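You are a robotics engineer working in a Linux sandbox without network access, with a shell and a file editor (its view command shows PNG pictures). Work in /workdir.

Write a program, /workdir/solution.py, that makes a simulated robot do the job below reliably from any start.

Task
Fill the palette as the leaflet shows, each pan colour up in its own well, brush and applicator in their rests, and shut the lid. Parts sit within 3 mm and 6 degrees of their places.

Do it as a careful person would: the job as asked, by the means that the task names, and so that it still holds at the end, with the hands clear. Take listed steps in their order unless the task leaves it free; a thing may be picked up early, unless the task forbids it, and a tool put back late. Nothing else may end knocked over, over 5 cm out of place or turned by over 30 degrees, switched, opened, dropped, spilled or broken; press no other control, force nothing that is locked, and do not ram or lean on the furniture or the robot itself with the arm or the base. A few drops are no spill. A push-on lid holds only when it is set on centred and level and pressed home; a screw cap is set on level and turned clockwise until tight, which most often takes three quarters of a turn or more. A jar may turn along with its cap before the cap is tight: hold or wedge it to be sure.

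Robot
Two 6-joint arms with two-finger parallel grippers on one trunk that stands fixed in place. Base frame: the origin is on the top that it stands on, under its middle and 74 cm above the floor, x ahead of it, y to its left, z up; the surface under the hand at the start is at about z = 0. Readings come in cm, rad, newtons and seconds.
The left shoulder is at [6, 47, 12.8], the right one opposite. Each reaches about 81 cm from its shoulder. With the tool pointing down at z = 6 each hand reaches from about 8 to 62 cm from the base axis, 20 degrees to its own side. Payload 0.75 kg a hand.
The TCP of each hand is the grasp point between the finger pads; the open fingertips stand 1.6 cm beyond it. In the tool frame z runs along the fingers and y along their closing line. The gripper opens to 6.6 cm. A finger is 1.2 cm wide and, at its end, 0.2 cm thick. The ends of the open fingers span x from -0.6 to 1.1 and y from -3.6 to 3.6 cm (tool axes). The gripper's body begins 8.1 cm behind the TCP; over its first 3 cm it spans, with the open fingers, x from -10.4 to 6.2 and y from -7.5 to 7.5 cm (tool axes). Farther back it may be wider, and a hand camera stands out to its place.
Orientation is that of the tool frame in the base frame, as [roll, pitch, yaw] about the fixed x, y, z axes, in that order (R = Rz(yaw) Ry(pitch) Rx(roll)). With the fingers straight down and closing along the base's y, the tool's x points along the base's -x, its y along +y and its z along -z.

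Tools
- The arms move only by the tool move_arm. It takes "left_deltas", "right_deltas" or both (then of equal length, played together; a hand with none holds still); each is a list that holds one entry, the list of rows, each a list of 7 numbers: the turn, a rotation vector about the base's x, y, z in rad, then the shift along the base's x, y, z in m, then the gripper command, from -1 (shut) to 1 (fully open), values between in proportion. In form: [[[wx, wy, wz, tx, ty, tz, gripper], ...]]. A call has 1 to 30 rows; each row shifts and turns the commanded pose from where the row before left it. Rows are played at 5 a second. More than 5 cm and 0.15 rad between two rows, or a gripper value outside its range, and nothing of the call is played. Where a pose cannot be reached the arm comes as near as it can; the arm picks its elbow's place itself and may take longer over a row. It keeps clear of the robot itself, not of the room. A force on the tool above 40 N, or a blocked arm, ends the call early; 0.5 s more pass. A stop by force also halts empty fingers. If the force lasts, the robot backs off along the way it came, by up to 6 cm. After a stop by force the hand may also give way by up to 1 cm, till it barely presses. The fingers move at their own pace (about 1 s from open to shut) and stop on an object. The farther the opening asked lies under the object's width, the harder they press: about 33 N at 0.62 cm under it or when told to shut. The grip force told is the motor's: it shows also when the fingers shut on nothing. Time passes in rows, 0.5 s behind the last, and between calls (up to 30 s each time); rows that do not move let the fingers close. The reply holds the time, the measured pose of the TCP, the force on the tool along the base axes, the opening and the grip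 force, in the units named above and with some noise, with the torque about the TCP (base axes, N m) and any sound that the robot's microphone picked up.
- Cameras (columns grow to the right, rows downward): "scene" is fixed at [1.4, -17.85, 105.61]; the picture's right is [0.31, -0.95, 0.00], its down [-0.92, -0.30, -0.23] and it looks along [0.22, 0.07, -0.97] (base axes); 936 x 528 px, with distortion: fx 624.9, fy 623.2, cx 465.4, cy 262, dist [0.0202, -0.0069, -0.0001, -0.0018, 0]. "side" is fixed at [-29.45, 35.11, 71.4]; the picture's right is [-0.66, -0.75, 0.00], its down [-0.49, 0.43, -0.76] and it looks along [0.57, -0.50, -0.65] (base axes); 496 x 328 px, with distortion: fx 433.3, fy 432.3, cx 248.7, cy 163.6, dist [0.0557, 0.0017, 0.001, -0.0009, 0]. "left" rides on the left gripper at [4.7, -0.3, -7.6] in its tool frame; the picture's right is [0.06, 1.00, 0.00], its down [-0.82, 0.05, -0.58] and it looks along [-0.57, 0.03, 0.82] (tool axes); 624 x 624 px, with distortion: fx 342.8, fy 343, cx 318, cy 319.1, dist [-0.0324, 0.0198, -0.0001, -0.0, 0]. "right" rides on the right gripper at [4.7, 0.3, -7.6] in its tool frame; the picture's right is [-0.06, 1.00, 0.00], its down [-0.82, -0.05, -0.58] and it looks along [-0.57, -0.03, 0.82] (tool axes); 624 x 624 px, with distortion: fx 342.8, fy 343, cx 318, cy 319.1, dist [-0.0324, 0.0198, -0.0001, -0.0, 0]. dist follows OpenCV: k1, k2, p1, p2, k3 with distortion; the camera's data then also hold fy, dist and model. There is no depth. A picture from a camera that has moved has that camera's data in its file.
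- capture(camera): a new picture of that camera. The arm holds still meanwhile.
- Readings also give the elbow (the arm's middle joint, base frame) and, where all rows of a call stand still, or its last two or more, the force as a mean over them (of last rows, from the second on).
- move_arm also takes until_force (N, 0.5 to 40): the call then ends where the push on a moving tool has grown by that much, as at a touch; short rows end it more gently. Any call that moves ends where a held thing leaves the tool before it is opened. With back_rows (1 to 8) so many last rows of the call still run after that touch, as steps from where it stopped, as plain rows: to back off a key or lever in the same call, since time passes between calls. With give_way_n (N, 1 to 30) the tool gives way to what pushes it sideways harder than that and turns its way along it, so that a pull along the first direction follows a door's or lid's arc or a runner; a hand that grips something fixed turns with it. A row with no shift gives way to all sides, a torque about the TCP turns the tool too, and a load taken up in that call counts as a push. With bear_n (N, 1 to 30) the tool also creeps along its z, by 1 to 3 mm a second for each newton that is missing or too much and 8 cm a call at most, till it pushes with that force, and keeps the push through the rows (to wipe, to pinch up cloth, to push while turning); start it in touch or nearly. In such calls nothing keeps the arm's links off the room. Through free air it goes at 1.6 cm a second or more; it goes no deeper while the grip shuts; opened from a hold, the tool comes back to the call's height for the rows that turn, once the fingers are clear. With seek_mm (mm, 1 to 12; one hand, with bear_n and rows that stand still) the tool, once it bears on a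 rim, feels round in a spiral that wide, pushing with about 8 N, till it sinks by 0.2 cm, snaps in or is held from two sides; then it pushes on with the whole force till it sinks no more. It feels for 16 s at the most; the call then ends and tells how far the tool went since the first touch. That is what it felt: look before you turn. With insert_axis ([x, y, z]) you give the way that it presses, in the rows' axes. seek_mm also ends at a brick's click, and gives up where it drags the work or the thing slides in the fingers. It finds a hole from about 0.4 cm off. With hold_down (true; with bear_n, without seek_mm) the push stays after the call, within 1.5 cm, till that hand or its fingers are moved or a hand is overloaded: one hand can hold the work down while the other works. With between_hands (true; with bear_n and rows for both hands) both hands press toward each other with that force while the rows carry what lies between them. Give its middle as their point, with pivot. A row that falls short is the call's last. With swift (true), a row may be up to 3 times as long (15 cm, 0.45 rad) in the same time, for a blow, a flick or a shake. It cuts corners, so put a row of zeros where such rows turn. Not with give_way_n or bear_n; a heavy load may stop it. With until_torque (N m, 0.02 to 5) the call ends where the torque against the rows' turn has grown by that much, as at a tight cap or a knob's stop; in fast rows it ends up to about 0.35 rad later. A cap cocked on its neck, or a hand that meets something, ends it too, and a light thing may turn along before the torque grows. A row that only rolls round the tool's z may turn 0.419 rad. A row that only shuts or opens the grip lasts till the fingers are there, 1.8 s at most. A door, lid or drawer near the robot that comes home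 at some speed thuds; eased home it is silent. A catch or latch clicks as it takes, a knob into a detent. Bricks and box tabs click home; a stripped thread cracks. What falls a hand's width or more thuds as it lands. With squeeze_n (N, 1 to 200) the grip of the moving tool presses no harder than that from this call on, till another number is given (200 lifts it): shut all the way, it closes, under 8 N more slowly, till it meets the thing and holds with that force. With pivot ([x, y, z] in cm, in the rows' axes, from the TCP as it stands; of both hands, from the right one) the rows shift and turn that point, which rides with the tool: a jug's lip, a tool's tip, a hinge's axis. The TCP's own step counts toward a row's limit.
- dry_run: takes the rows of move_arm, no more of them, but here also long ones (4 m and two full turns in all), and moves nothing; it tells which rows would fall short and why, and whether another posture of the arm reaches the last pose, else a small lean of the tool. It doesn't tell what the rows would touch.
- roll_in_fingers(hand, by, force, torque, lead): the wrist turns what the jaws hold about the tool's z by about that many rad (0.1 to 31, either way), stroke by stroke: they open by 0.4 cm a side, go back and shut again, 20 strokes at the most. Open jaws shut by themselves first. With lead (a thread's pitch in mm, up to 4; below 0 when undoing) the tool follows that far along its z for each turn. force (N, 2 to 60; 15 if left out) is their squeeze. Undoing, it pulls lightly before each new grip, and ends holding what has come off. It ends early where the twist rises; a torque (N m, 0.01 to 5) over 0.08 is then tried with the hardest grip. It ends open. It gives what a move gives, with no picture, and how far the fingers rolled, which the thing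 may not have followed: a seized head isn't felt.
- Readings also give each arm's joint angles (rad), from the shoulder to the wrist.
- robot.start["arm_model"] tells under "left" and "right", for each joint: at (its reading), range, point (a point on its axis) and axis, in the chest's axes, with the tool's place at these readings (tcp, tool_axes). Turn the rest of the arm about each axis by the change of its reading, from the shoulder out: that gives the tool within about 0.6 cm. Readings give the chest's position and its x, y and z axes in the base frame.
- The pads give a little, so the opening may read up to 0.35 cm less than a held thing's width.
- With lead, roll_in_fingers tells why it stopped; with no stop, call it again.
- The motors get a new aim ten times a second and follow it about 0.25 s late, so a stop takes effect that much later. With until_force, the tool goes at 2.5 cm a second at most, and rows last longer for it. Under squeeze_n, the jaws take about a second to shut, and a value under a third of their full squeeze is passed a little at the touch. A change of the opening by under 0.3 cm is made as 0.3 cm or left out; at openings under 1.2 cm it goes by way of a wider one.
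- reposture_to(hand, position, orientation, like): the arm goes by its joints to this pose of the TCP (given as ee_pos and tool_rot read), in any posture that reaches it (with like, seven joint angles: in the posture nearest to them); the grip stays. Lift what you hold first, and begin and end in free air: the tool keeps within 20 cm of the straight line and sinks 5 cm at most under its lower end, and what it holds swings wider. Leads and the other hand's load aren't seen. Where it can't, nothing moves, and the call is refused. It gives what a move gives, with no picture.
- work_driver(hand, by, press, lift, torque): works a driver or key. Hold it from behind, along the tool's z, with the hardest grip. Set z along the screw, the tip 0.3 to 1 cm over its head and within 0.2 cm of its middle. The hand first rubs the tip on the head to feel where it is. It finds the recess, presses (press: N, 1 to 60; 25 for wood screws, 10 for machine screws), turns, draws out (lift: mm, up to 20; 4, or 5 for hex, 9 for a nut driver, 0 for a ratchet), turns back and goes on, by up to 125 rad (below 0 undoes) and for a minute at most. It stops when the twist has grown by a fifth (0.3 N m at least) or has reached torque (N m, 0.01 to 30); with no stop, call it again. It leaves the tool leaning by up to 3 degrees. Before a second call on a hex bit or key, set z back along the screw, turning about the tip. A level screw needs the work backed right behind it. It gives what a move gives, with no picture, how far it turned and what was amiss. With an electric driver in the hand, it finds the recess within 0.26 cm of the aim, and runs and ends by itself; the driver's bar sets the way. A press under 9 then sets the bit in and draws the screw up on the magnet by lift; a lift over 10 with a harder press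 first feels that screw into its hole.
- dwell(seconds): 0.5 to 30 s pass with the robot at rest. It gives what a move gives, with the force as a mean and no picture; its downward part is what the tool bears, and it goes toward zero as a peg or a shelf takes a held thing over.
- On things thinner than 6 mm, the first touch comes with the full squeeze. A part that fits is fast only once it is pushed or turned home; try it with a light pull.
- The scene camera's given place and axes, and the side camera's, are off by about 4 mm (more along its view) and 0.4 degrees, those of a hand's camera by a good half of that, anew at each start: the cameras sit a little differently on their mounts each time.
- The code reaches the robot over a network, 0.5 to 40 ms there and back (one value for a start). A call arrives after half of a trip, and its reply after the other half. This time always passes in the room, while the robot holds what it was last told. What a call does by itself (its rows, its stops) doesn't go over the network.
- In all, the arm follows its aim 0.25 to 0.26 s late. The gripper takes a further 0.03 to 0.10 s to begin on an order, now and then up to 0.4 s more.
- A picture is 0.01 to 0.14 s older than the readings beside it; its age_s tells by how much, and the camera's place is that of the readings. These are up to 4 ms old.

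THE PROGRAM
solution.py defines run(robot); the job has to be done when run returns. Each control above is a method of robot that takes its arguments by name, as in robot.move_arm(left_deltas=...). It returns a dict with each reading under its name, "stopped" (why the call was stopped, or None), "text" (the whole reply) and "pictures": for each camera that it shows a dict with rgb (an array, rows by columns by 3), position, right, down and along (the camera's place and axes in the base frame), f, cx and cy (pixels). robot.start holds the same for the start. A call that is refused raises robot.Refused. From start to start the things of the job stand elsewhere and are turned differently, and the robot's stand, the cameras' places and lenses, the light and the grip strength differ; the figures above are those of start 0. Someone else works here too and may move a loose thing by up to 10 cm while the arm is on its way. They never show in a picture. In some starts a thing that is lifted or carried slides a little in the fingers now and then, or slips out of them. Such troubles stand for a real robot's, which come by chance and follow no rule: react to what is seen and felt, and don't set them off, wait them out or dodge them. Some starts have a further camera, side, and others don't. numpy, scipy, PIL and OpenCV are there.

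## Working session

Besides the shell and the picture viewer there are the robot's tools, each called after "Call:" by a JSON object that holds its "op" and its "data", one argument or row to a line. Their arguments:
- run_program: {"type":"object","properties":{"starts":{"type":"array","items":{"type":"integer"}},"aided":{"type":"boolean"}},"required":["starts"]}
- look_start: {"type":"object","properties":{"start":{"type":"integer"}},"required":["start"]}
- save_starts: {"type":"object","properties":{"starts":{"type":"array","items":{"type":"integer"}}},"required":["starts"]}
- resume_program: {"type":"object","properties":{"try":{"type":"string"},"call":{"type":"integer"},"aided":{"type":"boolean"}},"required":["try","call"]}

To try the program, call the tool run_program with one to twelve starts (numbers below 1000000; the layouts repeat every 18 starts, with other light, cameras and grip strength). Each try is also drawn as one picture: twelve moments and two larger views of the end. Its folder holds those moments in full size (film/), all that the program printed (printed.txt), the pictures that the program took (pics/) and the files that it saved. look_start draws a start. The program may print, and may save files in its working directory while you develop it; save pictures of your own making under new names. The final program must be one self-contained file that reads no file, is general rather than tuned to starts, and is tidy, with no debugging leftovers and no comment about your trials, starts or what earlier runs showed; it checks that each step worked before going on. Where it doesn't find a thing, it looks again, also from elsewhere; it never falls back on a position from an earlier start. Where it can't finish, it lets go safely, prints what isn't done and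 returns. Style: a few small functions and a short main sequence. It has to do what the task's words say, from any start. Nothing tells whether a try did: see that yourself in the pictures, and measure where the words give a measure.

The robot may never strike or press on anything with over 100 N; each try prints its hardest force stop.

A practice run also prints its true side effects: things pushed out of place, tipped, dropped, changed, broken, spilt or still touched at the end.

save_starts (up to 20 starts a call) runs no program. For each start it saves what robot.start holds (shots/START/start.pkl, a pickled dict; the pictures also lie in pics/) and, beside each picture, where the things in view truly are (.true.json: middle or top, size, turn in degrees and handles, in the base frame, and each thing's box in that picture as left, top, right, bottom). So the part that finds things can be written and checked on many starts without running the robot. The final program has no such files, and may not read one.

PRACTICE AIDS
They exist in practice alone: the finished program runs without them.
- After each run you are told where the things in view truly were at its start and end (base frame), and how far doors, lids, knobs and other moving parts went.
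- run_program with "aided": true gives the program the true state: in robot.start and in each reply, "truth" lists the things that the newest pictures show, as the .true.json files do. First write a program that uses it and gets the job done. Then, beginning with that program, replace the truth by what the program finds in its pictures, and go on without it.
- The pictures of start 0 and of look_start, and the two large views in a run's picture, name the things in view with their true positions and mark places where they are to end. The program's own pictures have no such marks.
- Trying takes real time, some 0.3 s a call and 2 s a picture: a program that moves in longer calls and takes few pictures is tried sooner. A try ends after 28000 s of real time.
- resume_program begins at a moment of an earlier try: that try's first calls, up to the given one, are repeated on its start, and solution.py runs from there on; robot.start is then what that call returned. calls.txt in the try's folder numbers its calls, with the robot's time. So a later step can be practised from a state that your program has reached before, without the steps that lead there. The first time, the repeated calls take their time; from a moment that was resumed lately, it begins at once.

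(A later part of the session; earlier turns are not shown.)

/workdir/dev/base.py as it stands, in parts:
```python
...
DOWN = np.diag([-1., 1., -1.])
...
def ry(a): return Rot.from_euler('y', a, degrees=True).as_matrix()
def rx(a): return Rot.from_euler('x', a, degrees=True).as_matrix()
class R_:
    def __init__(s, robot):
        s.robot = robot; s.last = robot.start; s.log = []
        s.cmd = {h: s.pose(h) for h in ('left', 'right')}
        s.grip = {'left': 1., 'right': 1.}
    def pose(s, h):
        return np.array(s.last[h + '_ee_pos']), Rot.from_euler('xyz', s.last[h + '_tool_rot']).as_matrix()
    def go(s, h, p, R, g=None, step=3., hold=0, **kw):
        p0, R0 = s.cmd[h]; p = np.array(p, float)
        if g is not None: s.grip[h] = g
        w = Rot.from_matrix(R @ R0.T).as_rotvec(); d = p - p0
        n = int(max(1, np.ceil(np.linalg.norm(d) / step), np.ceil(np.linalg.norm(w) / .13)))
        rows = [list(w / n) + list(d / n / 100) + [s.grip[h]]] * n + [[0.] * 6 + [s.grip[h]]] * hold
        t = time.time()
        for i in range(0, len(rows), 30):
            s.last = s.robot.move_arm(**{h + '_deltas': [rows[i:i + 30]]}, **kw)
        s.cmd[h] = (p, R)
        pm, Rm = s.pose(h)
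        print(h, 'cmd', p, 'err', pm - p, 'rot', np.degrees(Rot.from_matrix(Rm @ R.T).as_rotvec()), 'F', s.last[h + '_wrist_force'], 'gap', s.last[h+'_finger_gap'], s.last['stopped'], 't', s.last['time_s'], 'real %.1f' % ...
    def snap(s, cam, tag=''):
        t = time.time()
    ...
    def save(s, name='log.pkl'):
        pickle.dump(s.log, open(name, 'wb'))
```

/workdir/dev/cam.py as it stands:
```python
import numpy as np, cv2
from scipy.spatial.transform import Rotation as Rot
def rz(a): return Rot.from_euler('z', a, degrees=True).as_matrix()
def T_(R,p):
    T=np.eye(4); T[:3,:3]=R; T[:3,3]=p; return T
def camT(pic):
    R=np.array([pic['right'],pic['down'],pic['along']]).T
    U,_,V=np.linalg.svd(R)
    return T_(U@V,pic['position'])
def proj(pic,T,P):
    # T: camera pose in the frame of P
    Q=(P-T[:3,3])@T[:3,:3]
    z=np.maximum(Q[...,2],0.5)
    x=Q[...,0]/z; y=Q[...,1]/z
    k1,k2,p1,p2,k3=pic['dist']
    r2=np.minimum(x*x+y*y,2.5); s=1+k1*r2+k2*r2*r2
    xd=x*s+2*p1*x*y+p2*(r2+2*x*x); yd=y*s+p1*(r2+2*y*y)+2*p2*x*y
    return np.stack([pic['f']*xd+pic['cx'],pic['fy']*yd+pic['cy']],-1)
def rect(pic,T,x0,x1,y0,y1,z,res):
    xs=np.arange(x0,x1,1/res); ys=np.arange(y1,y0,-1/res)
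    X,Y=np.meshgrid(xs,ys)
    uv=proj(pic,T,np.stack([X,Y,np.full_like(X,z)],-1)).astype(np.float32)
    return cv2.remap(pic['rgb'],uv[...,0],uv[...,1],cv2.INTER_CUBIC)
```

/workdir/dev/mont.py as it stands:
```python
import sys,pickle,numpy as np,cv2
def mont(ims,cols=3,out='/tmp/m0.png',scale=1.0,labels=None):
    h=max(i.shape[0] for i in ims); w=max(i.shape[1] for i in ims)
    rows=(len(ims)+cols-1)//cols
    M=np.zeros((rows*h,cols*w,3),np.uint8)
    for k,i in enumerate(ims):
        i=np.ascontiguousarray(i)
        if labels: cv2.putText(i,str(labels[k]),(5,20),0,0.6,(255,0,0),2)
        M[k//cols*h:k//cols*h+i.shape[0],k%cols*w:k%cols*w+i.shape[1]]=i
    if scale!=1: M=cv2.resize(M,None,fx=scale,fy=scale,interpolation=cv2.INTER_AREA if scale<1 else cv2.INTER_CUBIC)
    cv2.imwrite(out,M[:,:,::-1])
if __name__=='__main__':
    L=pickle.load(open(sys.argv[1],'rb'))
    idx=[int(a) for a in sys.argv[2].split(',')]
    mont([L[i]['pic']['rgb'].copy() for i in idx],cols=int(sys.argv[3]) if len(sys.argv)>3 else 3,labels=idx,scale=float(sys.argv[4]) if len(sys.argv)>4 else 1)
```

View /tmp/m0.png

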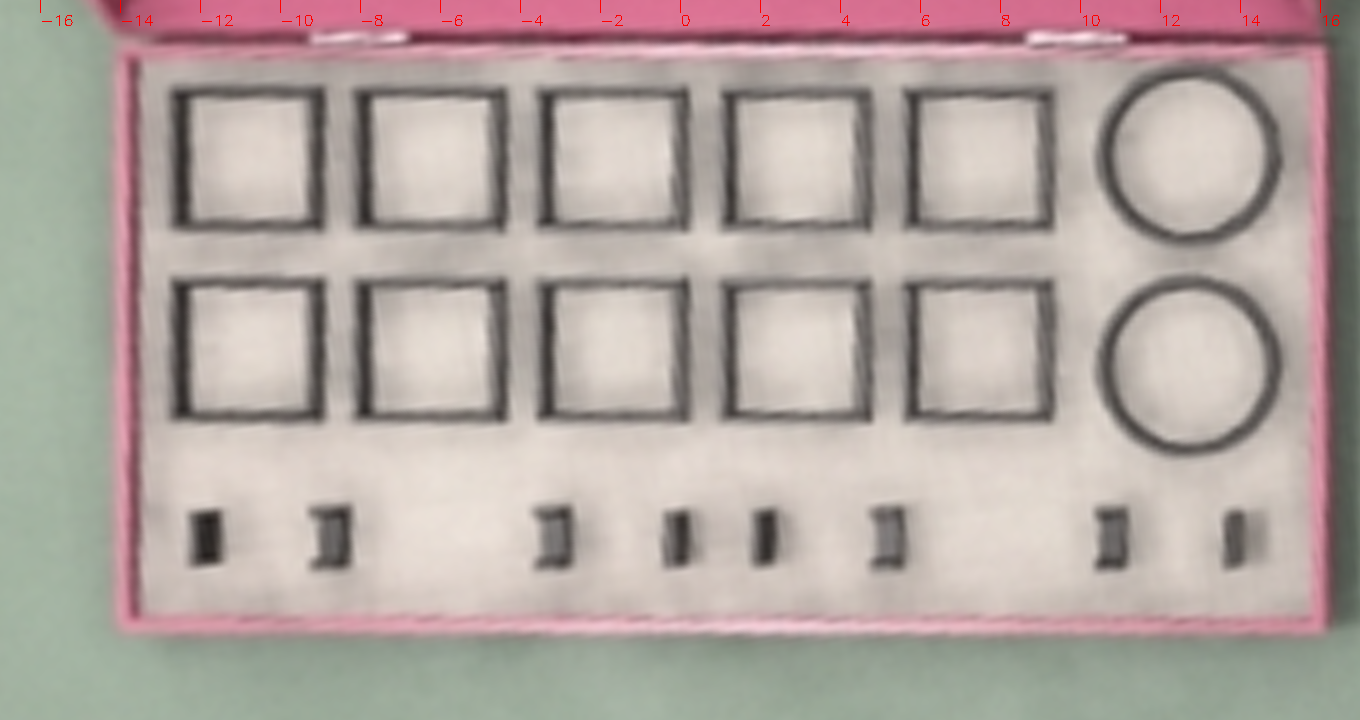

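View /tmp/m1.png

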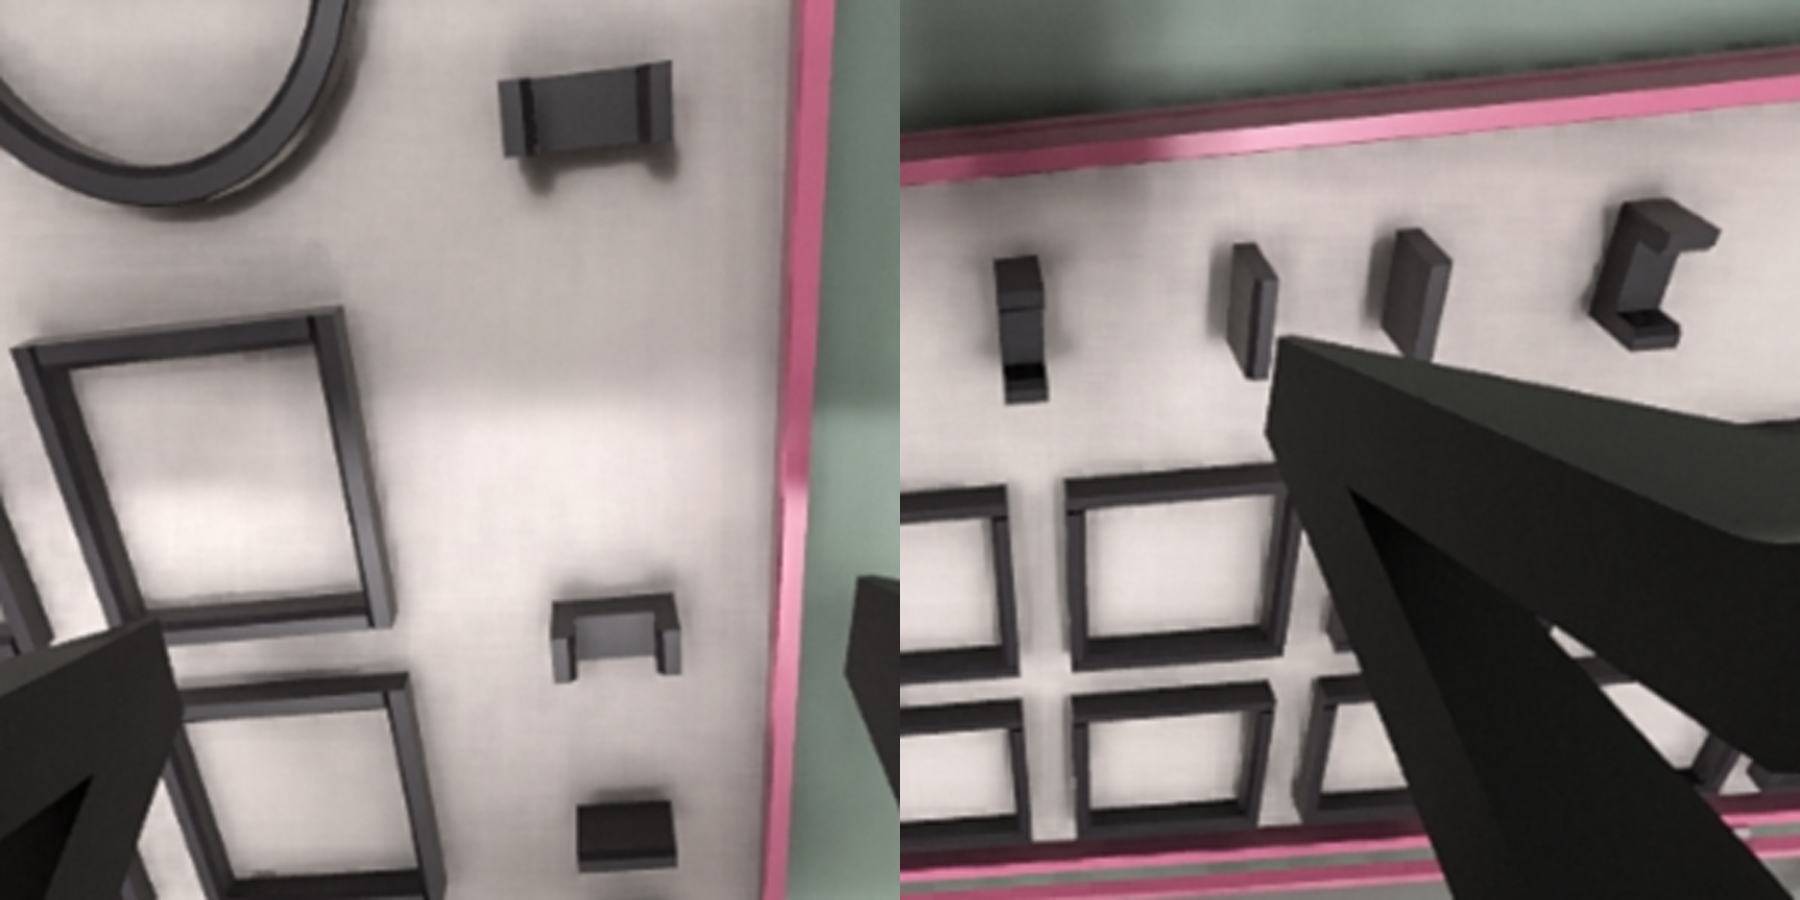

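```bash
cd /workdir/dev; cat > ba.py <<'EOF'
from cam import *
from mont import mont
import pickle, sys
from scipy.optimize import least_squares
from scipy.ndimage import map_coordinates
np.set_printoptions(precision=3,suppress=True,linewidth=200)
P0=dict(z0=0.9,x0=-11.8,px=4.6,y1=4.45,y2=-0.3,a=1.6,b=1.8,h=0.5,xr=11.7,yr1=4.6,yr2=-0.65,ri=2.0,ro=2.25,hr=0.5,
 xc1=-6.9,xc2=7.0,yc=-4.95,co=2.8,cl=0.25,cw=0.75,ci=0.5,cf=0.4,ch=1.1,so=5.9,sl=0.12,sw=0.7,sh=1.1,X=15.2,Y=7.4,wt=0.3,wh=1.6)
def box(x0,x1,y0,y1,z0,z1):
    return np.array([[x0,y0,z0],[x1,y0,z0],[x1,y1,z0],[x0,y1,z0],[x0,y0,z1],[x1,y0,z1],[x1,y1,z1],[x0,y1,z1]])
def model(p):
    g=type('g',(),p); B=[]
    for y in (g.y1,g.y2):
        for i in range(5):
            x=g.x0+i*g.px
            B+=[box(x-g.b,x-g.a,y-g.b,y+g.b,g.z0,g.z0+g.h),box(x+g.a,x+g.b,y-g.b,y+g.b,g.z0,g.z0+g.h),box(x-g.b,x+g.b,y-g.b,y-g.a,g.z0,g.z0+g.h),box(x-g.b,x+g.b,y+g.a,y+g.b,g.z0,g.z0+g.h)]
    for y in (g.yr1,g.yr2):
        for k in range(32):
            a0,a1=k*np.pi/16,(k+1)*np.pi/16
            q=[[g.xr+r*np.cos(a),y+r*np.sin(a)] for r,a in ((g.ri,a0),(g.ro,a0),(g.ro,a1),(g.ri,a1))]
            B.append(np.array([u+[z] for z in (g.z0,g.z0+g.hr) for u in q]))
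    for xc in (g.xc1,g.xc2):
        for s in (-1,1):
            x=xc+s*g.co
            B+=[box(x-g.cl,x+g.cl,g.yc-g.cw,g.yc+g.cw,g.z0,g.z0+g.cf),box(x-g.cl,x+g.cl,g.yc-g.cw,g.yc-g.ci,g.z0,g.z0+g.ch),box(x-g.cl,x+g.cl,g.yc+g.ci,g.yc+g.cw,g.z0,g.z0+g.ch)]
            x=xc+s*g.so
            B.append(box(x-g.sl,x+g.sl,g.yc-g.sw,g.yc+g.sw,g.z0,g.z0+g.sh))
    W=[box(-g.X,-g.X+g.wt,-g.Y,g.Y,0,g.wh),box(g.X-g.wt,g.X,-g.Y,g.Y,0,g.wh),box(-g.X,g.X,-g.Y,-g.Y+g.wt,0,g.wh),box(-g.X,g.X,g.Y-g.wt,g.Y,0,g.wh)]
    return np.array(B),np.array(W)
FACES=np.array([[0,3,2,1],[4,5,6,7],[0,1,5,4],[1,2,6,5],[2,3,7,6],[3,0,4,7]])
EDG=[];ADJ=[]
for f in range(6):
    for g_ in range(f):
        c=sorted(set(FACES[f])&set(FACES[g_]))
        if len(c)==2: EDG.append(c);ADJ.append([f,g_])
EDG=np.array(EDG);ADJ=np.array(ADJ)
def fill(m,pic,T,B,v):
    for b in B:
        if ((b-T[:3,3])@T[:3,2]).min()<1: continue
        cv2.fillConvexPoly(m,cv2.convexHull(np.round(proj(pic,T,b)*8).astype(np.int32)),v,shift=3)
def fingers():
    m=np.zeros((624,624),np.uint8)
    cv2.fillPoly(m,[np.array([[0,285],[196,236],[212,275],[100,624],[0,624]]),np.array([[624,272],[422,222],[410,262],[545,624],[624,624]])],1)
    return m
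def samples(pic,T,B,W,occ,step=.25):
    eye=T[:3,3]
    F=B[:,FACES]; n=np.cross(F[:,:,1]-F[:,:,0],F[:,:,2]-F[:,:,0])
    front=((eye-F[:,:,0])*n).sum(-1)>0
    bi,ei=np.nonzero(front[:,ADJ[:,0]]!=front[:,ADJ[:,1]])
    A=B[bi,EDG[ei,0]];C=B[bi,EDG[ei,1]]
    k=np.maximum(1,np.round(np.linalg.norm(A-C,axis=1)/step)).astype(int)
    idx=np.repeat(np.arange(len(k)),k); t=np.concatenate([(np.arange(j)+.5)/j for j in k])
    bi,ei,A,C=bi[idx],ei[idx],A[idx],C[idx]
    P=A+t[:,None]*(C-A)
    uv=proj(pic,T,P); d=proj(pic,T,P+.01*(C-A))-uv
    nn=np.stack([d[:,1],-d[:,0]],1); nn/=np.linalg.norm(nn,axis=1,keepdims=True)+1e-9
    nn*=np.sign(((uv-proj(pic,T,B[bi].mean(1)))*nn).sum(1))[:,None]
    m=np.zeros(pic['rgb'].shape[:2],np.uint8)
    m[:]=1; fill(m,pic,T,B,0); fill(m,pic,T,W,0); m[occ>0]=0
    ok=((P-eye)@T[:3,2]>2)
    for o in (1.6,3):
        for s in (-1.5,0,1.5):
            q=uv+o*nn+s*nn[:,::-1]*[1,-1]
            ok&=map_coordinates(m,q.T[::-1],order=0)>0
    return bi[ok],ei[ok],t[ok],uv[ok],nn[ok]
def gray(pic):
    return cv2.GaussianBlur(pic['rgb'].astype(np.float32).mean(2),(0,0),.7)
def search(G,uv,nn,r):
    o=np.arange(-r-1,r+1.01,.5)
    q=uv[:,None]+o[None,:,None]*nn[:,None]
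    v=map_coordinates(G,[q[...,1],q[...,0]],order=1,mode='nearest')
    g=(v[:,2:]-v[:,:-2]); o=o[1:-1]
    k=np.clip((g*(1-.3*(o/r)**2)).argmax(1),1,len(o)-2); i=np.arange(len(k))
    a,b,c=g[i,k-1],g[i,k],g[i,k+1]
    off=o[k]+.5*np.clip(.5*(a-c)/np.minimum(a-2*b+c,-1e-6),-1,1)
    return uv+off[:,None]*nn,b>8
def upd(T,x):
    return T@T_(Rot.from_rotvec(x[:3]).as_matrix(),x[3:])
def pts(B,bi,ei,t): return B[bi,EDG[ei,0]]*(1-t[:,None])+B[bi,EDG[ei,1]]*t[:,None]
def coarse(pic,T,B,occ,R=70):
    G=gray(pic); D=np.log(cv2.GaussianBlur(G,(0,0),12)+10)-np.log(cv2.GaussianBlur(G,(0,0),1.5)+10); D[cv2.dilate(occ,np.ones((15,15)))>0]=0
    D=np.clip(D,-.3,.3)
    best=None
    for a in np.radians(np.arange(-6,6.1,2)):
      for dz in (-.8,0,.8):
        T1=upd(T,np.array([0,0,a,0,0,dz]))
        m=np.zeros(G.shape,np.uint8); fill(m,pic,T1,B,1); m=m.astype(np.float32); m=cv2.GaussianBlur(m,(0,0),1.5)-cv2.GaussianBlur(m,(0,0),12)
        S=cv2.matchTemplate(np.pad(D,R),m,cv2.TM_CCORR)
        _,v,_,l=cv2.minMaxLoc(S)
        if best is None or v>best[0]: best=(v,T1,np.array(l)-R)
    v,T1,s=best
    # shift as a translation at the typical depth
    C=B.reshape(-1,3); uv=proj(pic,T1,C); z=(C-T1[:3,3])@T1[:3,2]; ok=(uv>0).all(1)&(uv<624).all(1)&(z>2)
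    r=least_squares(lambda x:np.r_[(proj(pic,upd(T1,x),C[ok])-uv[ok]-s).ravel(),x*1],np.zeros(6))
    return upd(T1,r.x)
def track(pic,T,B,W,occ,rs=(10,8,6,4,3,2,2)):
    G=gray(pic)
    for r in rs:
        bi,ei,t,uv,nn=samples(pic,T,B,W,occ); m,ok=search(G,uv,nn,r)
        P=pts(B,bi,ei,t)[ok];m=m[ok];n=nn[ok]
        res=least_squares(lambda x:((proj(pic,upd(T,x),P)-m)*n).sum(1),np.zeros(6),loss='cauchy',f_scale=r/4,x_scale=[.01]*3+[.1]*3)
        T=upd(T,res.x)
    return T,(bi[ok],ei[ok],t[ok],m,n),res.fun
if __name__=='__main__':
    L=pickle.load(open('../runs/003_start1/log.pkl','rb'))
    PT=T_(rz(-175),[26.4,-16.6,0]); p=dict(P0); occ=fingers()
    B,W=model(p); ids=list(range(1,17)); Ts={}
    for i in ids:
        pic=L[i]['pic']; T=coarse(pic,np.linalg.inv(PT)@camT(pic),B,occ); Ts[i],_,f=track(pic,T,B,W,occ)
        print(i,len(f),np.median(abs(f)))
    free=[k for k in p if k not in ('z0','x0','y1','px','X','Y','wt','wh')]
    for it in range(4):
        B,W=model(p); M={}
        for i in ids: Ts[i],M[i],f=track(L[i]['pic'],Ts[i],B,W,occ,(3,2) if it<2 else (2,))
        def fun(x):
            q=dict(p); q.update(zip(free,x)); B,_=model(q); out=[]
            for j,i in enumerate(ids):
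                bi,ei,t,m,n=M[i]
                out.append(((proj(L[i]['pic'],upd(Ts[i],x[len(free)+1+6*j:][:6]),pts(B,bi,ei,t))-m)*n).sum(1)+x[len(free)])
            return np.concatenate(out)
        r=least_squares(fun,np.r_[[p[k] for k in free],np.zeros(1+6*len(ids))],loss='cauchy',f_scale=.5,x_scale='jac',max_nfev=8)
        p.update(zip(free,r.x))
        for j,i in enumerate(ids): Ts[i]=upd(Ts[i],r.x[len(free)+1+6*j:][:6])
        print({k:round(float(v),3) for k,v in p.items()},'bias',r.x[len(free)],np.median(abs(r.fun)),len(r.fun))
    pickle.dump((p,Ts),open('ba.pkl','wb'))
    for i in ids:
        Tr=camT(L[i]['pic']); Tt=PT@Ts[i]
        print(i,L[i]['last']['right_ee_pos'],'dp',Tt[:3,3]-Tr[:3,3],'dR',np.degrees(Rot.from_matrix(Tt[:3,:3]@Tr[:3,:3].T).as_rotvec()))
EOF
time python3 ba.py
```

```text
1 932 0.7215513364193967
2 789 0.8890270994320782
3 492 0.9996651161328538
4 875 0.7388961954278789
5 1137 0.6599786144773432
6 947 0.706723332998408
7 646 0.668899713610402
8 1084 0.6596450134937883
9 1156 0.6058927943102499
10 843 0.7152703415015824
11 632 0.8503267026739685
12 667 0.735965667154151
13 1140 0.5363161979507955
14 1422 0.8702790782089783
15 1362 1.141653994879303
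16 814 1.0908943599906222
{'z0': 0.9, 'x0': -11.8, 'px': 4.6, 'y1': 4.45, 'y2': -0.343, 'a': 1.569, 'b': 1.841, 'h': 0.51, 'xr': 11.855, 'yr1': 4.54, 'yr2': -0.734, 'ri': 1.966, 'ro': 2.285, 'hr': 0.501, 'xc1': -6.807, 'xc2': 7.166, 'yc': -5.037, 'co': 2.798, 'cl': 0.281, 'cw': 0.788, 'ci': 0.519, 'cf': 0.549, 'ch': 1.137, 'so': 5.902, 'sl': 0.135, 'sw': 0.685, 'sh': 1.19, 'X': 15.2, 'Y': 7.4, 'wt': 0.3, 'wh': 1.6} bias 0.19250879266051762 0.21645545397870836 14946
{'z0': 0.9, 'x0': -11.8, 'px': 4.6, 'y1': 4.45, 'y2': -0.35, 'a': 1.557, 'b': 1.856, 'h': 0.558, 'xr': 11.902, 'yr1': 4.551, 'yr2': -0.745, 'ri': 1.955, 'ro': 2.313, 'hr': 0.51, 'xc1': -6.803, 'xc2': 7.201, 'yc': -5.051, 'co': 2.801, 'cl': 0.302, 'cw': 0.802, 'ci': 0.507, 'cf': 0.597, 'ch': 1.187, 'so': 5.906, 'sl': 0.15, 'sw': 0.699, 'sh': 1.272, 'X': 15.2, 'Y': 7.4, 'wt': 0.3, 'wh': 1.6} bias -0.088233493534342 0.161476087207883 15587
{'z0': 0.9, 'x0': -11.8, 'px': 4.6, 'y1': 4.45, 'y2': -0.35, 'a': 1.556, 'b': 1.857, 'h': 0.561, 'xr': 11.903, 'yr1': 4.55, 'yr2': -0.746, 'ri': 1.954, 'ro': 2.314, 'hr': 0.511, 'xc1': -6.803, 'xc2': 7.2, 'yc': -5.052, 'co': 2.8, 'cl': 0.303, 'cw': 0.802, 'ci': 0.508, 'cf': 0.597, 'ch': 1.19, 'so': 5.906, 'sl': 0.151, 'sw': 0.699, 'sh': 1.271, 'X': 15.2, 'Y': 7.4, 'wt': 0.3, 'wh': 1.6} bias -0.11840892902874213 0.16041953882890975 15381
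{'z0': 0.9, 'x0': -11.8, 'px': 4.6, 'y1': 4.45, 'y2': -0.35, 'a': 1.556, 'b': 1.857, 'h': 0.562, 'xr': 11.903, 'yr1': 4.55, 'yr2': -0.746, 'ri': 1.954, 'ro': 2.314, 'hr': 0.512, 'xc1': -6.803, 'xc2': 7.2, 'yc': -5.052, 'co': 2.8, 'cl': 0.303, 'cw': 0.802, 'ci': 0.508, 'cf': 0.596, 'ch': 1.19, 'so': 5.906, 'sl': 0.151, 'sw': 0.7, 'sh': 1.271, 'X': 15.2, 'Y': 7.4, 'wt': 0.3, 'wh': 1.6} bias -0.12067145263588093 0.16377144006686387 15364
1 [32.97, -12.48, 21.46] dp [ 0.49  -0.161  0.034] dR [-1.911  0.508  2.315]
2 [33.07, -12.22, 13.88] dp [ 0.473 -0.167  0.014] dR [-2.007  0.508  2.65 ]
3 [37.47, -12.13, 9.81] dp [ 0.456 -0.096  0.042] dR [-2.015  0.754  2.696]
4 [28.03, -12.31, 9.37] dp [ 0.513 -0.269  0.02 ] dR [-1.842  0.491  2.903]
5 [20.21, -12.31, 9.58] dp [ 0.638 -0.377  0.021] dR [-1.777  0.116  2.923]
6 [20.16, -12.45, 6.26] dp [ 0.59  -0.377  0.007] dR [-1.816  0.11   3.067]
7 [26.82, -10.45, 5.74] dp [ 0.509 -0.299  0.067] dR [-1.807  0.452  2.977]
8 [26.78, -10.47, 16.67] dp [ 0.552 -0.283  0.008] dR [-1.869  0.265  2.58 ]
9 [26.88, -10.36, 17.83] dp [ 0.406 -0.479 -0.137] dR [-2.075 -0.247  2.479]
10 [27.0, -10.17, 10.07] dp [ 0.338 -0.469 -0.121] dR [-2.039 -0.231  2.793]
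11 [19.93, -10.32, 7.44] dp [ 0.361 -0.548 -0.087] dR [-1.92  -0.493  2.987]
12 [34.52, -10.06, 7.84] dp [ 0.225 -0.369 -0.107] dR [-2.003  0.014  2.787]
13 [26.77, -8.19, 18.89] dp [ 0.403 -0.501 -0.094] dR [-1.961 -0.29   2.401]
14 [26.85, -11.8, 19.36] dp [ 0.346 -0.01   0.171] dR [-2.534  0.444  2.486]
15 [26.52, -13.98, 11.64] dp [ 0.348 -0.013  0.174] dR [-2.48   0.555  2.836]
16 [19.85, -14.52, 7.76] dp [ 0.425 -0.143  0.171] dR [-2.29   0.283  3.062]
real	0m20.616s
user	0m25.202s
sys	0m0.874s
```

```bash
cd /workdir/dev; cat > kin.py <<'EOF'
from cam import *
import pickle
from scipy.optimize import least_squares
np.set_printoptions(precision=3,suppress=True,linewidth=200)
J=[0,1,3,4,5,6]
class Kin:
    def __init__(s,start,h):
        m=start['arm_model'][h]; c=np.array(start['chest position'])
        s.at=np.array(m['at'])[J]; s.pt=np.array(m['point'])[J]+[0,0,12.8]; s.ax=np.array(m['axis'])[J]; s.ax/=np.linalg.norm(s.ax,axis=1,keepdims=True)
        R=np.array(m['tool_axes']).T; U,_,V=np.linalg.svd(R)
        s.T0=T_(U@V,np.array(m['tcp'])+[0,0,12.8])
    def fk(s,q,full=False):
        T=np.eye(4); A=[];Pt=[]
        for a,p,d in zip(s.ax,s.pt,q-s.at):
            A.append(T[:3,:3]@a);Pt.append(T[:3,:3]@p+T[:3,3])
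            R=Rot.from_rotvec(a*d).as_matrix(); T=T@T_(R,p-R@p)
        return (T@s.T0,np.array(A),np.array(Pt)) if full else T@s.T0
    def ik(s,Tg,q):
        q=q.copy()
        for _ in range(8):
            T,A,P=s.fk(q,True)
            Jm=np.vstack([np.cross(A,T[:3,3]-P).T,A.T])
            q+=np.linalg.solve(Jm,np.r_[Tg[:3,3]-T[:3,3],Rot.from_matrix(Tg[:3,:3]@T[:3,:3].T).as_rotvec()])
        return q
def readT(r,h): return T_(Rot.from_euler('xyz',r[h+'_tool_rot']).as_matrix(),r[h+'_ee_pos'])
def vec(T): return np.r_[T[:3,3],np.degrees(Rot.from_matrix(T[:3,:3]).as_rotvec())]
if __name__=='__main__':
    L=pickle.load(open('../runs/003_start1/log.pkl','rb')); st=pickle.load(open('../shots/1/start.pkl','rb'))
    p,Ts=pickle.load(open('ba.pkl','rb')); K=Kin(st,'right'); Q={}
    for i in Ts:
        r=L[i]['last']; q=np.array(r['right_joint angles'])[J]; Tr=readT(r,'right'); Tc=camT(L[i]['pic'])
        M=np.linalg.inv(Tr)@Tc
        if i==1: M0=M
        print(i,'fk-read',vec(np.linalg.inv(Tr)@K.fk(q)),'mount',M[:3,3],vec(np.linalg.inv(M0)@M)[3:],q)
    M0[:3,3]=np.mean([(np.linalg.inv(readT(L[i]['last'],'right'))@camT(L[i]['pic']))[:3,3] for i in Ts],0)
    for i in Ts: Q[i]=K.ik(camT(L[i]['pic'])@np.linalg.inv(M0),np.array(L[i]['last']['right_joint angles'])[J])
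    def fun(x):
        PT=T_(rz(-175+x[0]),[26.4+x[1],-16.6+x[2],x[3]]); M=M0@T_(Rot.from_rotvec(np.radians(x[4:7])).as_matrix(),x[7:10]); out=[]
        for i in Ts:
            Tp=K.fk(Q[i]+np.radians(x[10:16]))@M; Tt=PT@Ts[i]
            out.append(np.r_[Tt[:3,3]-Tp[:3,3],.2*np.degrees(Rot.from_matrix(Tt[:3,:3]@Tp[:3,:3].T).as_rotvec())])
        return np.r_[np.ravel(out),x[4:7]*.1,x[7:10]*.1,x[10:]*.01,x[:4]*.05]
    r=least_squares(fun,np.zeros(16)); print(r.x); print(r.fun[:96].reshape(-1,6)*[1,1,1,5,5,5])
EOF
python3 kin.py; python3 -c "
from mont import *
L=pickle.load(open('../runs/003_start1/log.pkl','rb'))
f=lambda a: (255*np.clip(a/130.,0,1)**.8).astype(np.uint8)
mont([f(cv2.resize(L[16]['pic']['rgb'][0:150,200:350],None,fx=5,fy=5,interpolation=cv2.INTER_CUBIC)),f(cv2.resize(L[7]['pic']['rgb'][0:150,140:290],None,fx=5,fy=5,interpolation=cv2.INTER_CUBIC))],2,'/tmp/m1.png')
"
```

```text
1 fk-read [-0.028 -0.041  0.004  0.061  0.027  0.097] mount [ 4.709  0.252 -7.502] [-0.  0. -0.] [ 0.909  0.279  1.244 -0.005  1.627  0.906]
2 fk-read [0.06  0.004 0.007 0.007 0.052 0.026] mount [ 4.723  0.245 -7.482] [ 0.071  0.005 -0.043] [ 0.913  0.298  1.47  -0.005  1.368  0.913]
3 fk-read [ 0.071 -0.     0.006  0.02   0.03  -0.057] mount [ 4.766  0.253 -7.484] [ 0.014  0.056 -0.061] [ 0.84   0.438  1.391 -0.005  1.323  0.841]
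4 fk-read [ 0.003  0.037 -0.032 -0.064 -0.006 -0.002] mount [ 4.694  0.255 -7.506] [ 0.004  0.035 -0.005] [ 1.009  0.26   1.682 -0.007  1.215  1.009]
5 fk-read [-0.008 -0.003  0.009  0.005 -0.031  0.084] mount [ 4.727  0.266 -7.5  ] [-0.011  0.017 -0.03 ] [ 1.187  0.148  1.836 -0.01   1.173  1.19 ]
6 fk-read [-0.016 -0.03   0.029  0.114  0.035 -0.044] mount [ 4.7    0.262 -7.537] [ 0.058  0.07  -0.094] [ 1.187  0.182  1.913 -0.012  1.044  1.192]
7 fk-read [ 0.029 -0.011  0.037  0.012  0.002  0.111] mount [ 4.702  0.274 -7.487] [-0.018 -0.01   0.02 ] [ 1.058  0.332  1.707 -0.01   1.11   1.063]
8 fk-read [ 0.014  0.012  0.025 -0.014  0.019  0.009] mount [ 4.709  0.266 -7.509] [ 0.009  0.102 -0.026] [ 1.059  0.239  1.463 -0.01   1.47   1.063]
9 fk-read [-0.035  0.009  0.017  0.042  0.02   0.065] mount [ 4.675  0.264 -7.499] [ 0.162 -0.001 -0.059] [ 1.059  0.241  1.421 -0.014  1.513  2.627]
10 fk-read [ 0.009  0.006 -0.002 -0.025 -0.008 -0.007] mount [ 4.67   0.257 -7.504] [ 0.094  0.029 -0.047] [ 1.059  0.295  1.606 -0.014  1.26   2.628]
11 fk-read [0.014 0.03  0.009 0.043 0.04  0.124] mount [ 4.673  0.304 -7.504] [ 0.133 -0.042 -0.026] [ 1.213  0.246  1.775 -0.012  1.162  2.786]
12 fk-read [-0.039 -0.005  0.013  0.105 -0.026  0.149] mount [ 4.676  0.267 -7.491] [ 0.131 -0.001 -0.053] [ 0.918  0.463  1.419 -0.012  1.292  2.496]
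13 fk-read [-0.001 -0.007  0.05   0.055 -0.113 -0.001] mount [ 4.677  0.264 -7.498] [ 0.092 -0.042 -0.09 ] [ 1.086  0.323  1.267 -0.014  1.609  2.653]
14 fk-read [-0.02   0.029  0.056 -0.079  0.007  0.059] mount [ 4.721  0.295 -7.499] [-0.031 -0.036 -0.02 ] [ 1.03   0.187  1.447  0.014  1.531 -0.538]
15 fk-read [-0.02   0.04   0.056 -0.084  0.023 -0.011] mount [ 4.728  0.29  -7.503] [ 0.025  0.008 -0.058] [ 1.009  0.169  1.735  0.014  1.258 -0.564]
16 fk-read [-0.019  0.044  0.002 -0.052 -0.027 -0.067] mount [ 4.718  0.288 -7.484] [-0.037  0.018 -0.125] [ 1.161  0.11   1.955  0.016  1.093 -0.419]
[-0.262 -0.627 -0.234 -0.117  0.25   0.283  0.155  0.22   0.144  0.168  0.315 -0.234  0.441 -1.136  1.736 -1.852]
[[-0.014 -0.024 -0.002 -0.015 -0.072 -0.064]
 [-0.012  0.011 -0.023 -0.106 -0.06  -0.011]
 [ 0.015  0.027 -0.028 -0.173 -0.008 -0.026]
 [-0.01  -0.005 -0.011  0.035  0.063  0.06 ]
 [ 0.009 -0.013  0.029  0.095  0.071  0.038]
 [-0.026  0.001  0.008  0.051  0.05   0.064]
 [-0.017 -0.008  0.031  0.067  0.113  0.034]
 [-0.005 -0.036 -0.005  0.037 -0.021  0.015]
 [ 0.046 -0.009 -0.002 -0.071  0.029 -0.067]
 [ 0.018  0.011  0.01  -0.05   0.024 -0.019]
 [-0.033  0.019  0.027  0.02   0.025  0.042]
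 [-0.015  0.012  0.001 -0.054 -0.051 -0.004]
 [ 0.04  -0.036  0.019  0.023  0.009 -0.066]
 [ 0.01   0.018 -0.021 -0.091  0.032 -0.05 ]
 [ 0.004  0.038 -0.018 -0.067  0.049 -0.001]
 [-0.009 -0.004 -0.015  0.096  0.052  0.054]]
```

View /tmp/m1.png

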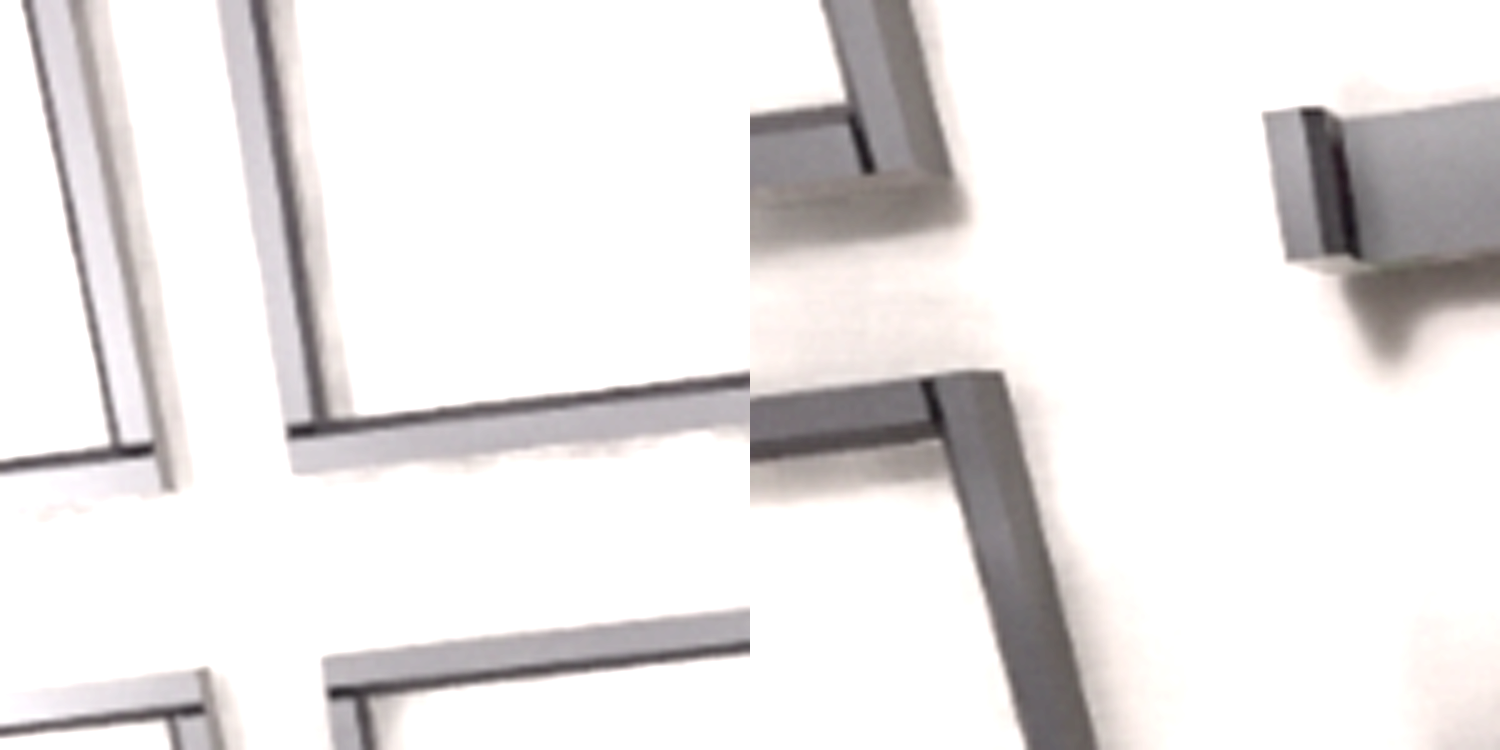

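```bash
cd /workdir; python3 - <<'EOF'
s=open('dev/base.py').read()
s=s.replace("s.robot = robot;","s.robot = robot; s.moves = [];")
s=s.replace("        pm, Rm = s.pose(h)\n","        pm, Rm = s.pose(h)\n        s.moves.append((h, p, R, s.grip[h], hold, {k: v for k, v in s.last.items() if k not in ('pictures','truth')}))\n")
s=s.replace("pickle.dump(s.log, open(name, 'wb'))","pickle.dump(s.log, open(name, 'wb')); pickle.dump(s.moves, open('moves.pkl', 'wb'))")
open('dev/base.py','w').write(s)
EOF
cat dev/base.py > solution.py; cat >> solution.py <<'EOF'
def run(robot):
    r = R_(robot)
    r.go('left', [28, 10, 22], DOWN)
    r.go('left', [28, 40, 28], DOWN)
    H = ry(-90) @ DOWN
    r.go('right', [30, -30, 40], DOWN)
    r.go('right', [42, -18, 55], H); r.snap('scene')
    r.go('right', [42, -18, 55], rx(90) @ H); r.snap('scene')
    r.go('right', [42, -18, 55], rx(90) @ H, g=0.); r.snap('scene')
    r.go('right', [42, -18, 55], H); r.snap('scene')
    r.go('right', [33, -30, 35], DOWN, g=1.)
    def rp(p, R):
        t = time.time()
        r.last = robot.reposture_to(hand='right', position=list(p), orientation=list(Rot.from_matrix(R).as_euler('xyz')))
        r.cmd['right'] = (np.array(p, float), R)
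        print('REPOSTURE', p, r.last['text'][-600:] if p[2] == 25 else '', r.pose('right')[0] - p, r.last['time_s'], time.time() - t)
    rp([30, -12, 25], DOWN)
    r.go('right', [30, -12, 25], DOWN, hold=3)
    rp([30, -12, 24], DOWN)
    rng = np.random.default_rng(0)
    for k in range(14):
        p = np.array([rng.uniform(15, 40), rng.uniform(-14, -2), 0]); R = rz(rng.choice([0, 0, 30, -30])) @ ry(rng.choice([0, 0, -20])) @ DOWN
        r.go('right', p + [0, 0, 12], R)
        r.go('right', p + [0, 0, 9], R, step=1.)
        r.go('right', p + [0, 0, 8], R, step=1. if k % 2 else .25)
        r.go('right', p + [0, 0, 7.7], R)
        r.go('right', p + [0, 0, 7.7], R, hold=2)
        r.go('right', p + [0, 0, 7.7], R, g=.2 if k % 2 else 0.)
        r.go('right', p + [0, 0, 7.5], R)
    # pick the grey pan
    r.go('right', [30, -12, 22], DOWN, g=.5)
    r.go('right', [38, -48, 22], DOWN); r.snap('right')
    Rg = rz(-2.5) @ DOWN
    r.go('right', [39.9, -50.5, 8], Rg); r.snap('right')
    r.go('right', [39.9, -50.5, 5], Rg); r.snap('right')
    r.go('right', [39.9, -50.5, 2.5], Rg, step=1.); r.snap('right')
    r.go('right', [39.9, -50.5, 2.5], Rg, g=-1., squeeze_n=15); r.snap('right'); print(r.last['text'])
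    r.go('right', [39.9, -50.5, 8], Rg); r.snap('right')
    r.go('right', [36, -40, 22], Rg); r.snap('right')
    r.go('right', [30, -16, 22], Rg); r.snap('right')
    r.go('right', [30, -16, 6], Rg); r.snap('right')
    r.go('right', [30, -16, 22], Rg)
    r.go('right', [35, -30, 40], Rg)
    r.go('right', [35, -20, 62], ry(-140) @ DOWN); r.snap('scene')
    r.save()
EOF
```

```text
(no output)
```

Call:
{"op": "run_program", "data": {
  "starts": [1],
  "aided": true
}}

```text
start 1: the program ran to its end; ended at 151 s after 136 calls; force stops 0; side effects: pal grey is still touched; picture: runs/004_start1/film.png
truly, at the start (base frame, cm): cream colour palette middle [26.4, -16.6, 1.2], turned -175.0 degrees; square colour pan middle [32.7, -41.6, 1.1], turned -45.0 degrees; square colour pan middle [30.9, 8.4, 1.1], turned -90.0 degrees; square colour pan middle [40.0, -38.3, 1.1], turned -90.0 degrees; square colour pan middle [30.7, 20.8, 1.1], turned -90.0 degrees; square colour pan middle [39.9, 8.5, 1.1], turned -90.0 degrees; square colour pan middle [40.0, -44.5, 1.1], turned -90.0 degrees; square colour pan middle [27.8, -36.9, 1.1], turned -89.0 degrees; square colour pan middle [39.7, 20.9, 1.1], turned -90.0 degrees; square colour pan middle [30.8, 14.6, 1.1], turned -90.0 degrees; square colour pan middle [40.0, -50.7, 1.1], turned -90.0 degrees; round blusher pan middle [31.0, -50.7, 1.1], turned -90.0 degrees; round blusher pan middle [39.8, 14.7, 1.1], turned -90.0 degrees; lip brush middle [24.1, -44.5, 1.4], turned -90.0 degrees; sponge applicator middle [23.9, 14.6, 1.4], turned -90.0 degrees; palette lid middle [27.4, -28.8, 7.7], turned to 118.7 degrees (shut 0.0, open 120.0)
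truly, at the end (base frame, cm): cream colour palette middle [26.4, -16.6, 1.2], turned -175.0 degrees; square colour pan middle [32.7, -41.6, 1.1], turned -45.0 degrees; square colour pan middle [30.9, 8.4, 1.1], turned -90.0 degrees; square colour pan middle [40.0, -38.3, 1.1], turned -90.0 degrees; square colour pan middle [30.7, 20.8, 1.1], turned -90.0 degrees; square colour pan middle [39.9, 8.5, 1.1], turned -90.0 degrees; square colour pan middle [40.0, -44.5, 1.1], turned -90.0 degrees; square colour pan middle [27.8, -36.9, 1.1], turned -89.0 degrees; square colour pan middle [39.7, 20.9, 1.1], turned -90.0 degrees; square colour pan middle [30.8, 14.6, 1.1], turned -90.0 degrees; square colour pan middle [36.1, -19.5, 62.4], turned -91.0 degrees; round blusher pan middle [31.0, -50.7, 1.1], turned -90.0 degrees; round blusher pan middle [39.8, 14.7, 1.1], turned -90.0 degrees; lip brush middle [24.1, -44.5, 1.4], turned -90.0 degrees; sponge applicator middle [23.9, 14.6, 1.4], turned -90.0 degrees; folded pyjama top middle [32.5, 42.2, 3.1], turned -90.0 degrees
truly, parts that move: palette lid turns from 0 (shut) to 120 (open) degrees: 118.7 at the start, 118.7 to 118.7 on the way, 118.7 at the end
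 2.8 []
snap 4 right  real 0.8
right cmd [ 39.9 -50.5   8. ] err [0.03 0.18 0.02] rot [0.11 0.51 0.17] F [0.6, 0.8, 2.4] gap 4.99 None t 132.3 real 1.2 []
snap 5 right  real 0.8
right cmd [ 39.9 -50.5   5. ] err [ 0.15  0.19 -0.07] rot [0.11 0.51 0.29] F [0.7, 0.3, 2.7] gap 4.99 None t 133.1 real 0.6 []
snap 6 right  real 0.7
right cmd [ 39.9 -50.5   2.5] err [ 0.05  0.21 -0.16] rot [0.11 0.4  0.29] F [0.5, 0.4, 2.6] gap 4.99 None t 134.3 real 0.8 []
snap 7 right  real 1.1
right cmd [ 39.9 -50.5   2.5] err [ 0.05  0.15 -0.28] rot [0.04 0.29 0.29] F [0.9, -0.2, 3.3] gap 2.94 None t 135.9 real 1.7 []
snap 8 right  real 0.8
time_s: 135.9
left_ee_pos: [28.07, 40.26, 28.95]
left_tool_rot: [-3.121, -0.005, -3.138]
left_wrist_force: [0.4, 0.2, 0.2]
left_mean force: [0.16, 0.04, 0.23]
left_wrist_torque: [-0.01, 0.0, -0.03]
left_finger_gap: 6.6
left_finger_force: 0.0
left_joint angles: [0.278, -0.403, 0.0, 1.766, 0.021, 1.778, 0.284]
left_elbow: [-0.11, 48.7, 42.7]
right_ee_pos: [39.95, -50.35, 2.22]
right_tool_rot: [-3.142, -0.005, 3.103]
right_wrist_force: [0.9, -0.2, 3.3]
right_mean force: [0.94, -0.03, 2.34]
right_wrist_torque: [-0.04, 0.06, 0.05]
right_finger_gap: 2.94
right_finger_force: 14.2
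right_joint angles: [-0.098, 0.175, 0.0, 2.086, 0.0, 0.887, -0.059]
right_elbow: [16.99, -48.11, 41.31]
right joints allow a turn about the tool's z of: [2.967, -2.967]
chest position: [0.01, 0.01, 12.8]
chest axes: [[1.0, 0.0, 0.0], [0.0, 1.0, 0.0], [0.0, 0.0, 1.0]]
right cmd [ 39.9 -50.5   8. ] err [-0.64  0.24 -1.25] rot [0.17 1.89 0.17] F [-0.4, -0.3, -3.0] gap 2.94 None t 136.9 real 1.1 []
snap 9 right  real 0.8
right cmd [ 36. -40.  22.] err [-0.15 -0.24 -1.19] rot [-0.41  1.97  0.01] F [1.0, 0.3, -2.7] gap 2.94 None t 138.7 real 2.2 []
snap 10 right  real 0.8
right cmd [ 30. -16.  22.] err [ 0.12 -0.23 -0.85] rot [-0.98  0.67  0.12] F [-3.2, -4.9, -2.2] gap 2.94 None t 141.1 real 2.6 []
snap 11 right  real 0.9
right cmd [ 30. -16.   6.] err [ 0.08 -0.3  -0.23] rot [-0.37  0.19 -0.17] F [0.8, 0.7, 1.7] gap 2.94 None t 142.9 real 1.9 []
snap 12 right  real 1.1
right cmd [ 30. -16.  22.] err [-0.24 -0.22 -1.57] rot [-1.81  1.29 -0.09] F [-0.3, 0.4, -2.6] gap 2.94 None t 144.7 real 1.4 []
right cmd [ 35. -30.  40.] err [ 0.    0.32 -0.95] rot [-0.3   0.53 -0.17] F [-5.2, -2.7, -7.2] gap 2.94 None t 146.8 real 1.7 []
right cmd [ 35. -20.  62.] err [ 0.31  0.78 -0.96] rot [-1.13  1.09  0.45] F [-2.9, -2.9, -2.4] gap 2.91 None t 151.3 real 4.9 []
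snap 13 scene  real 1.3
```

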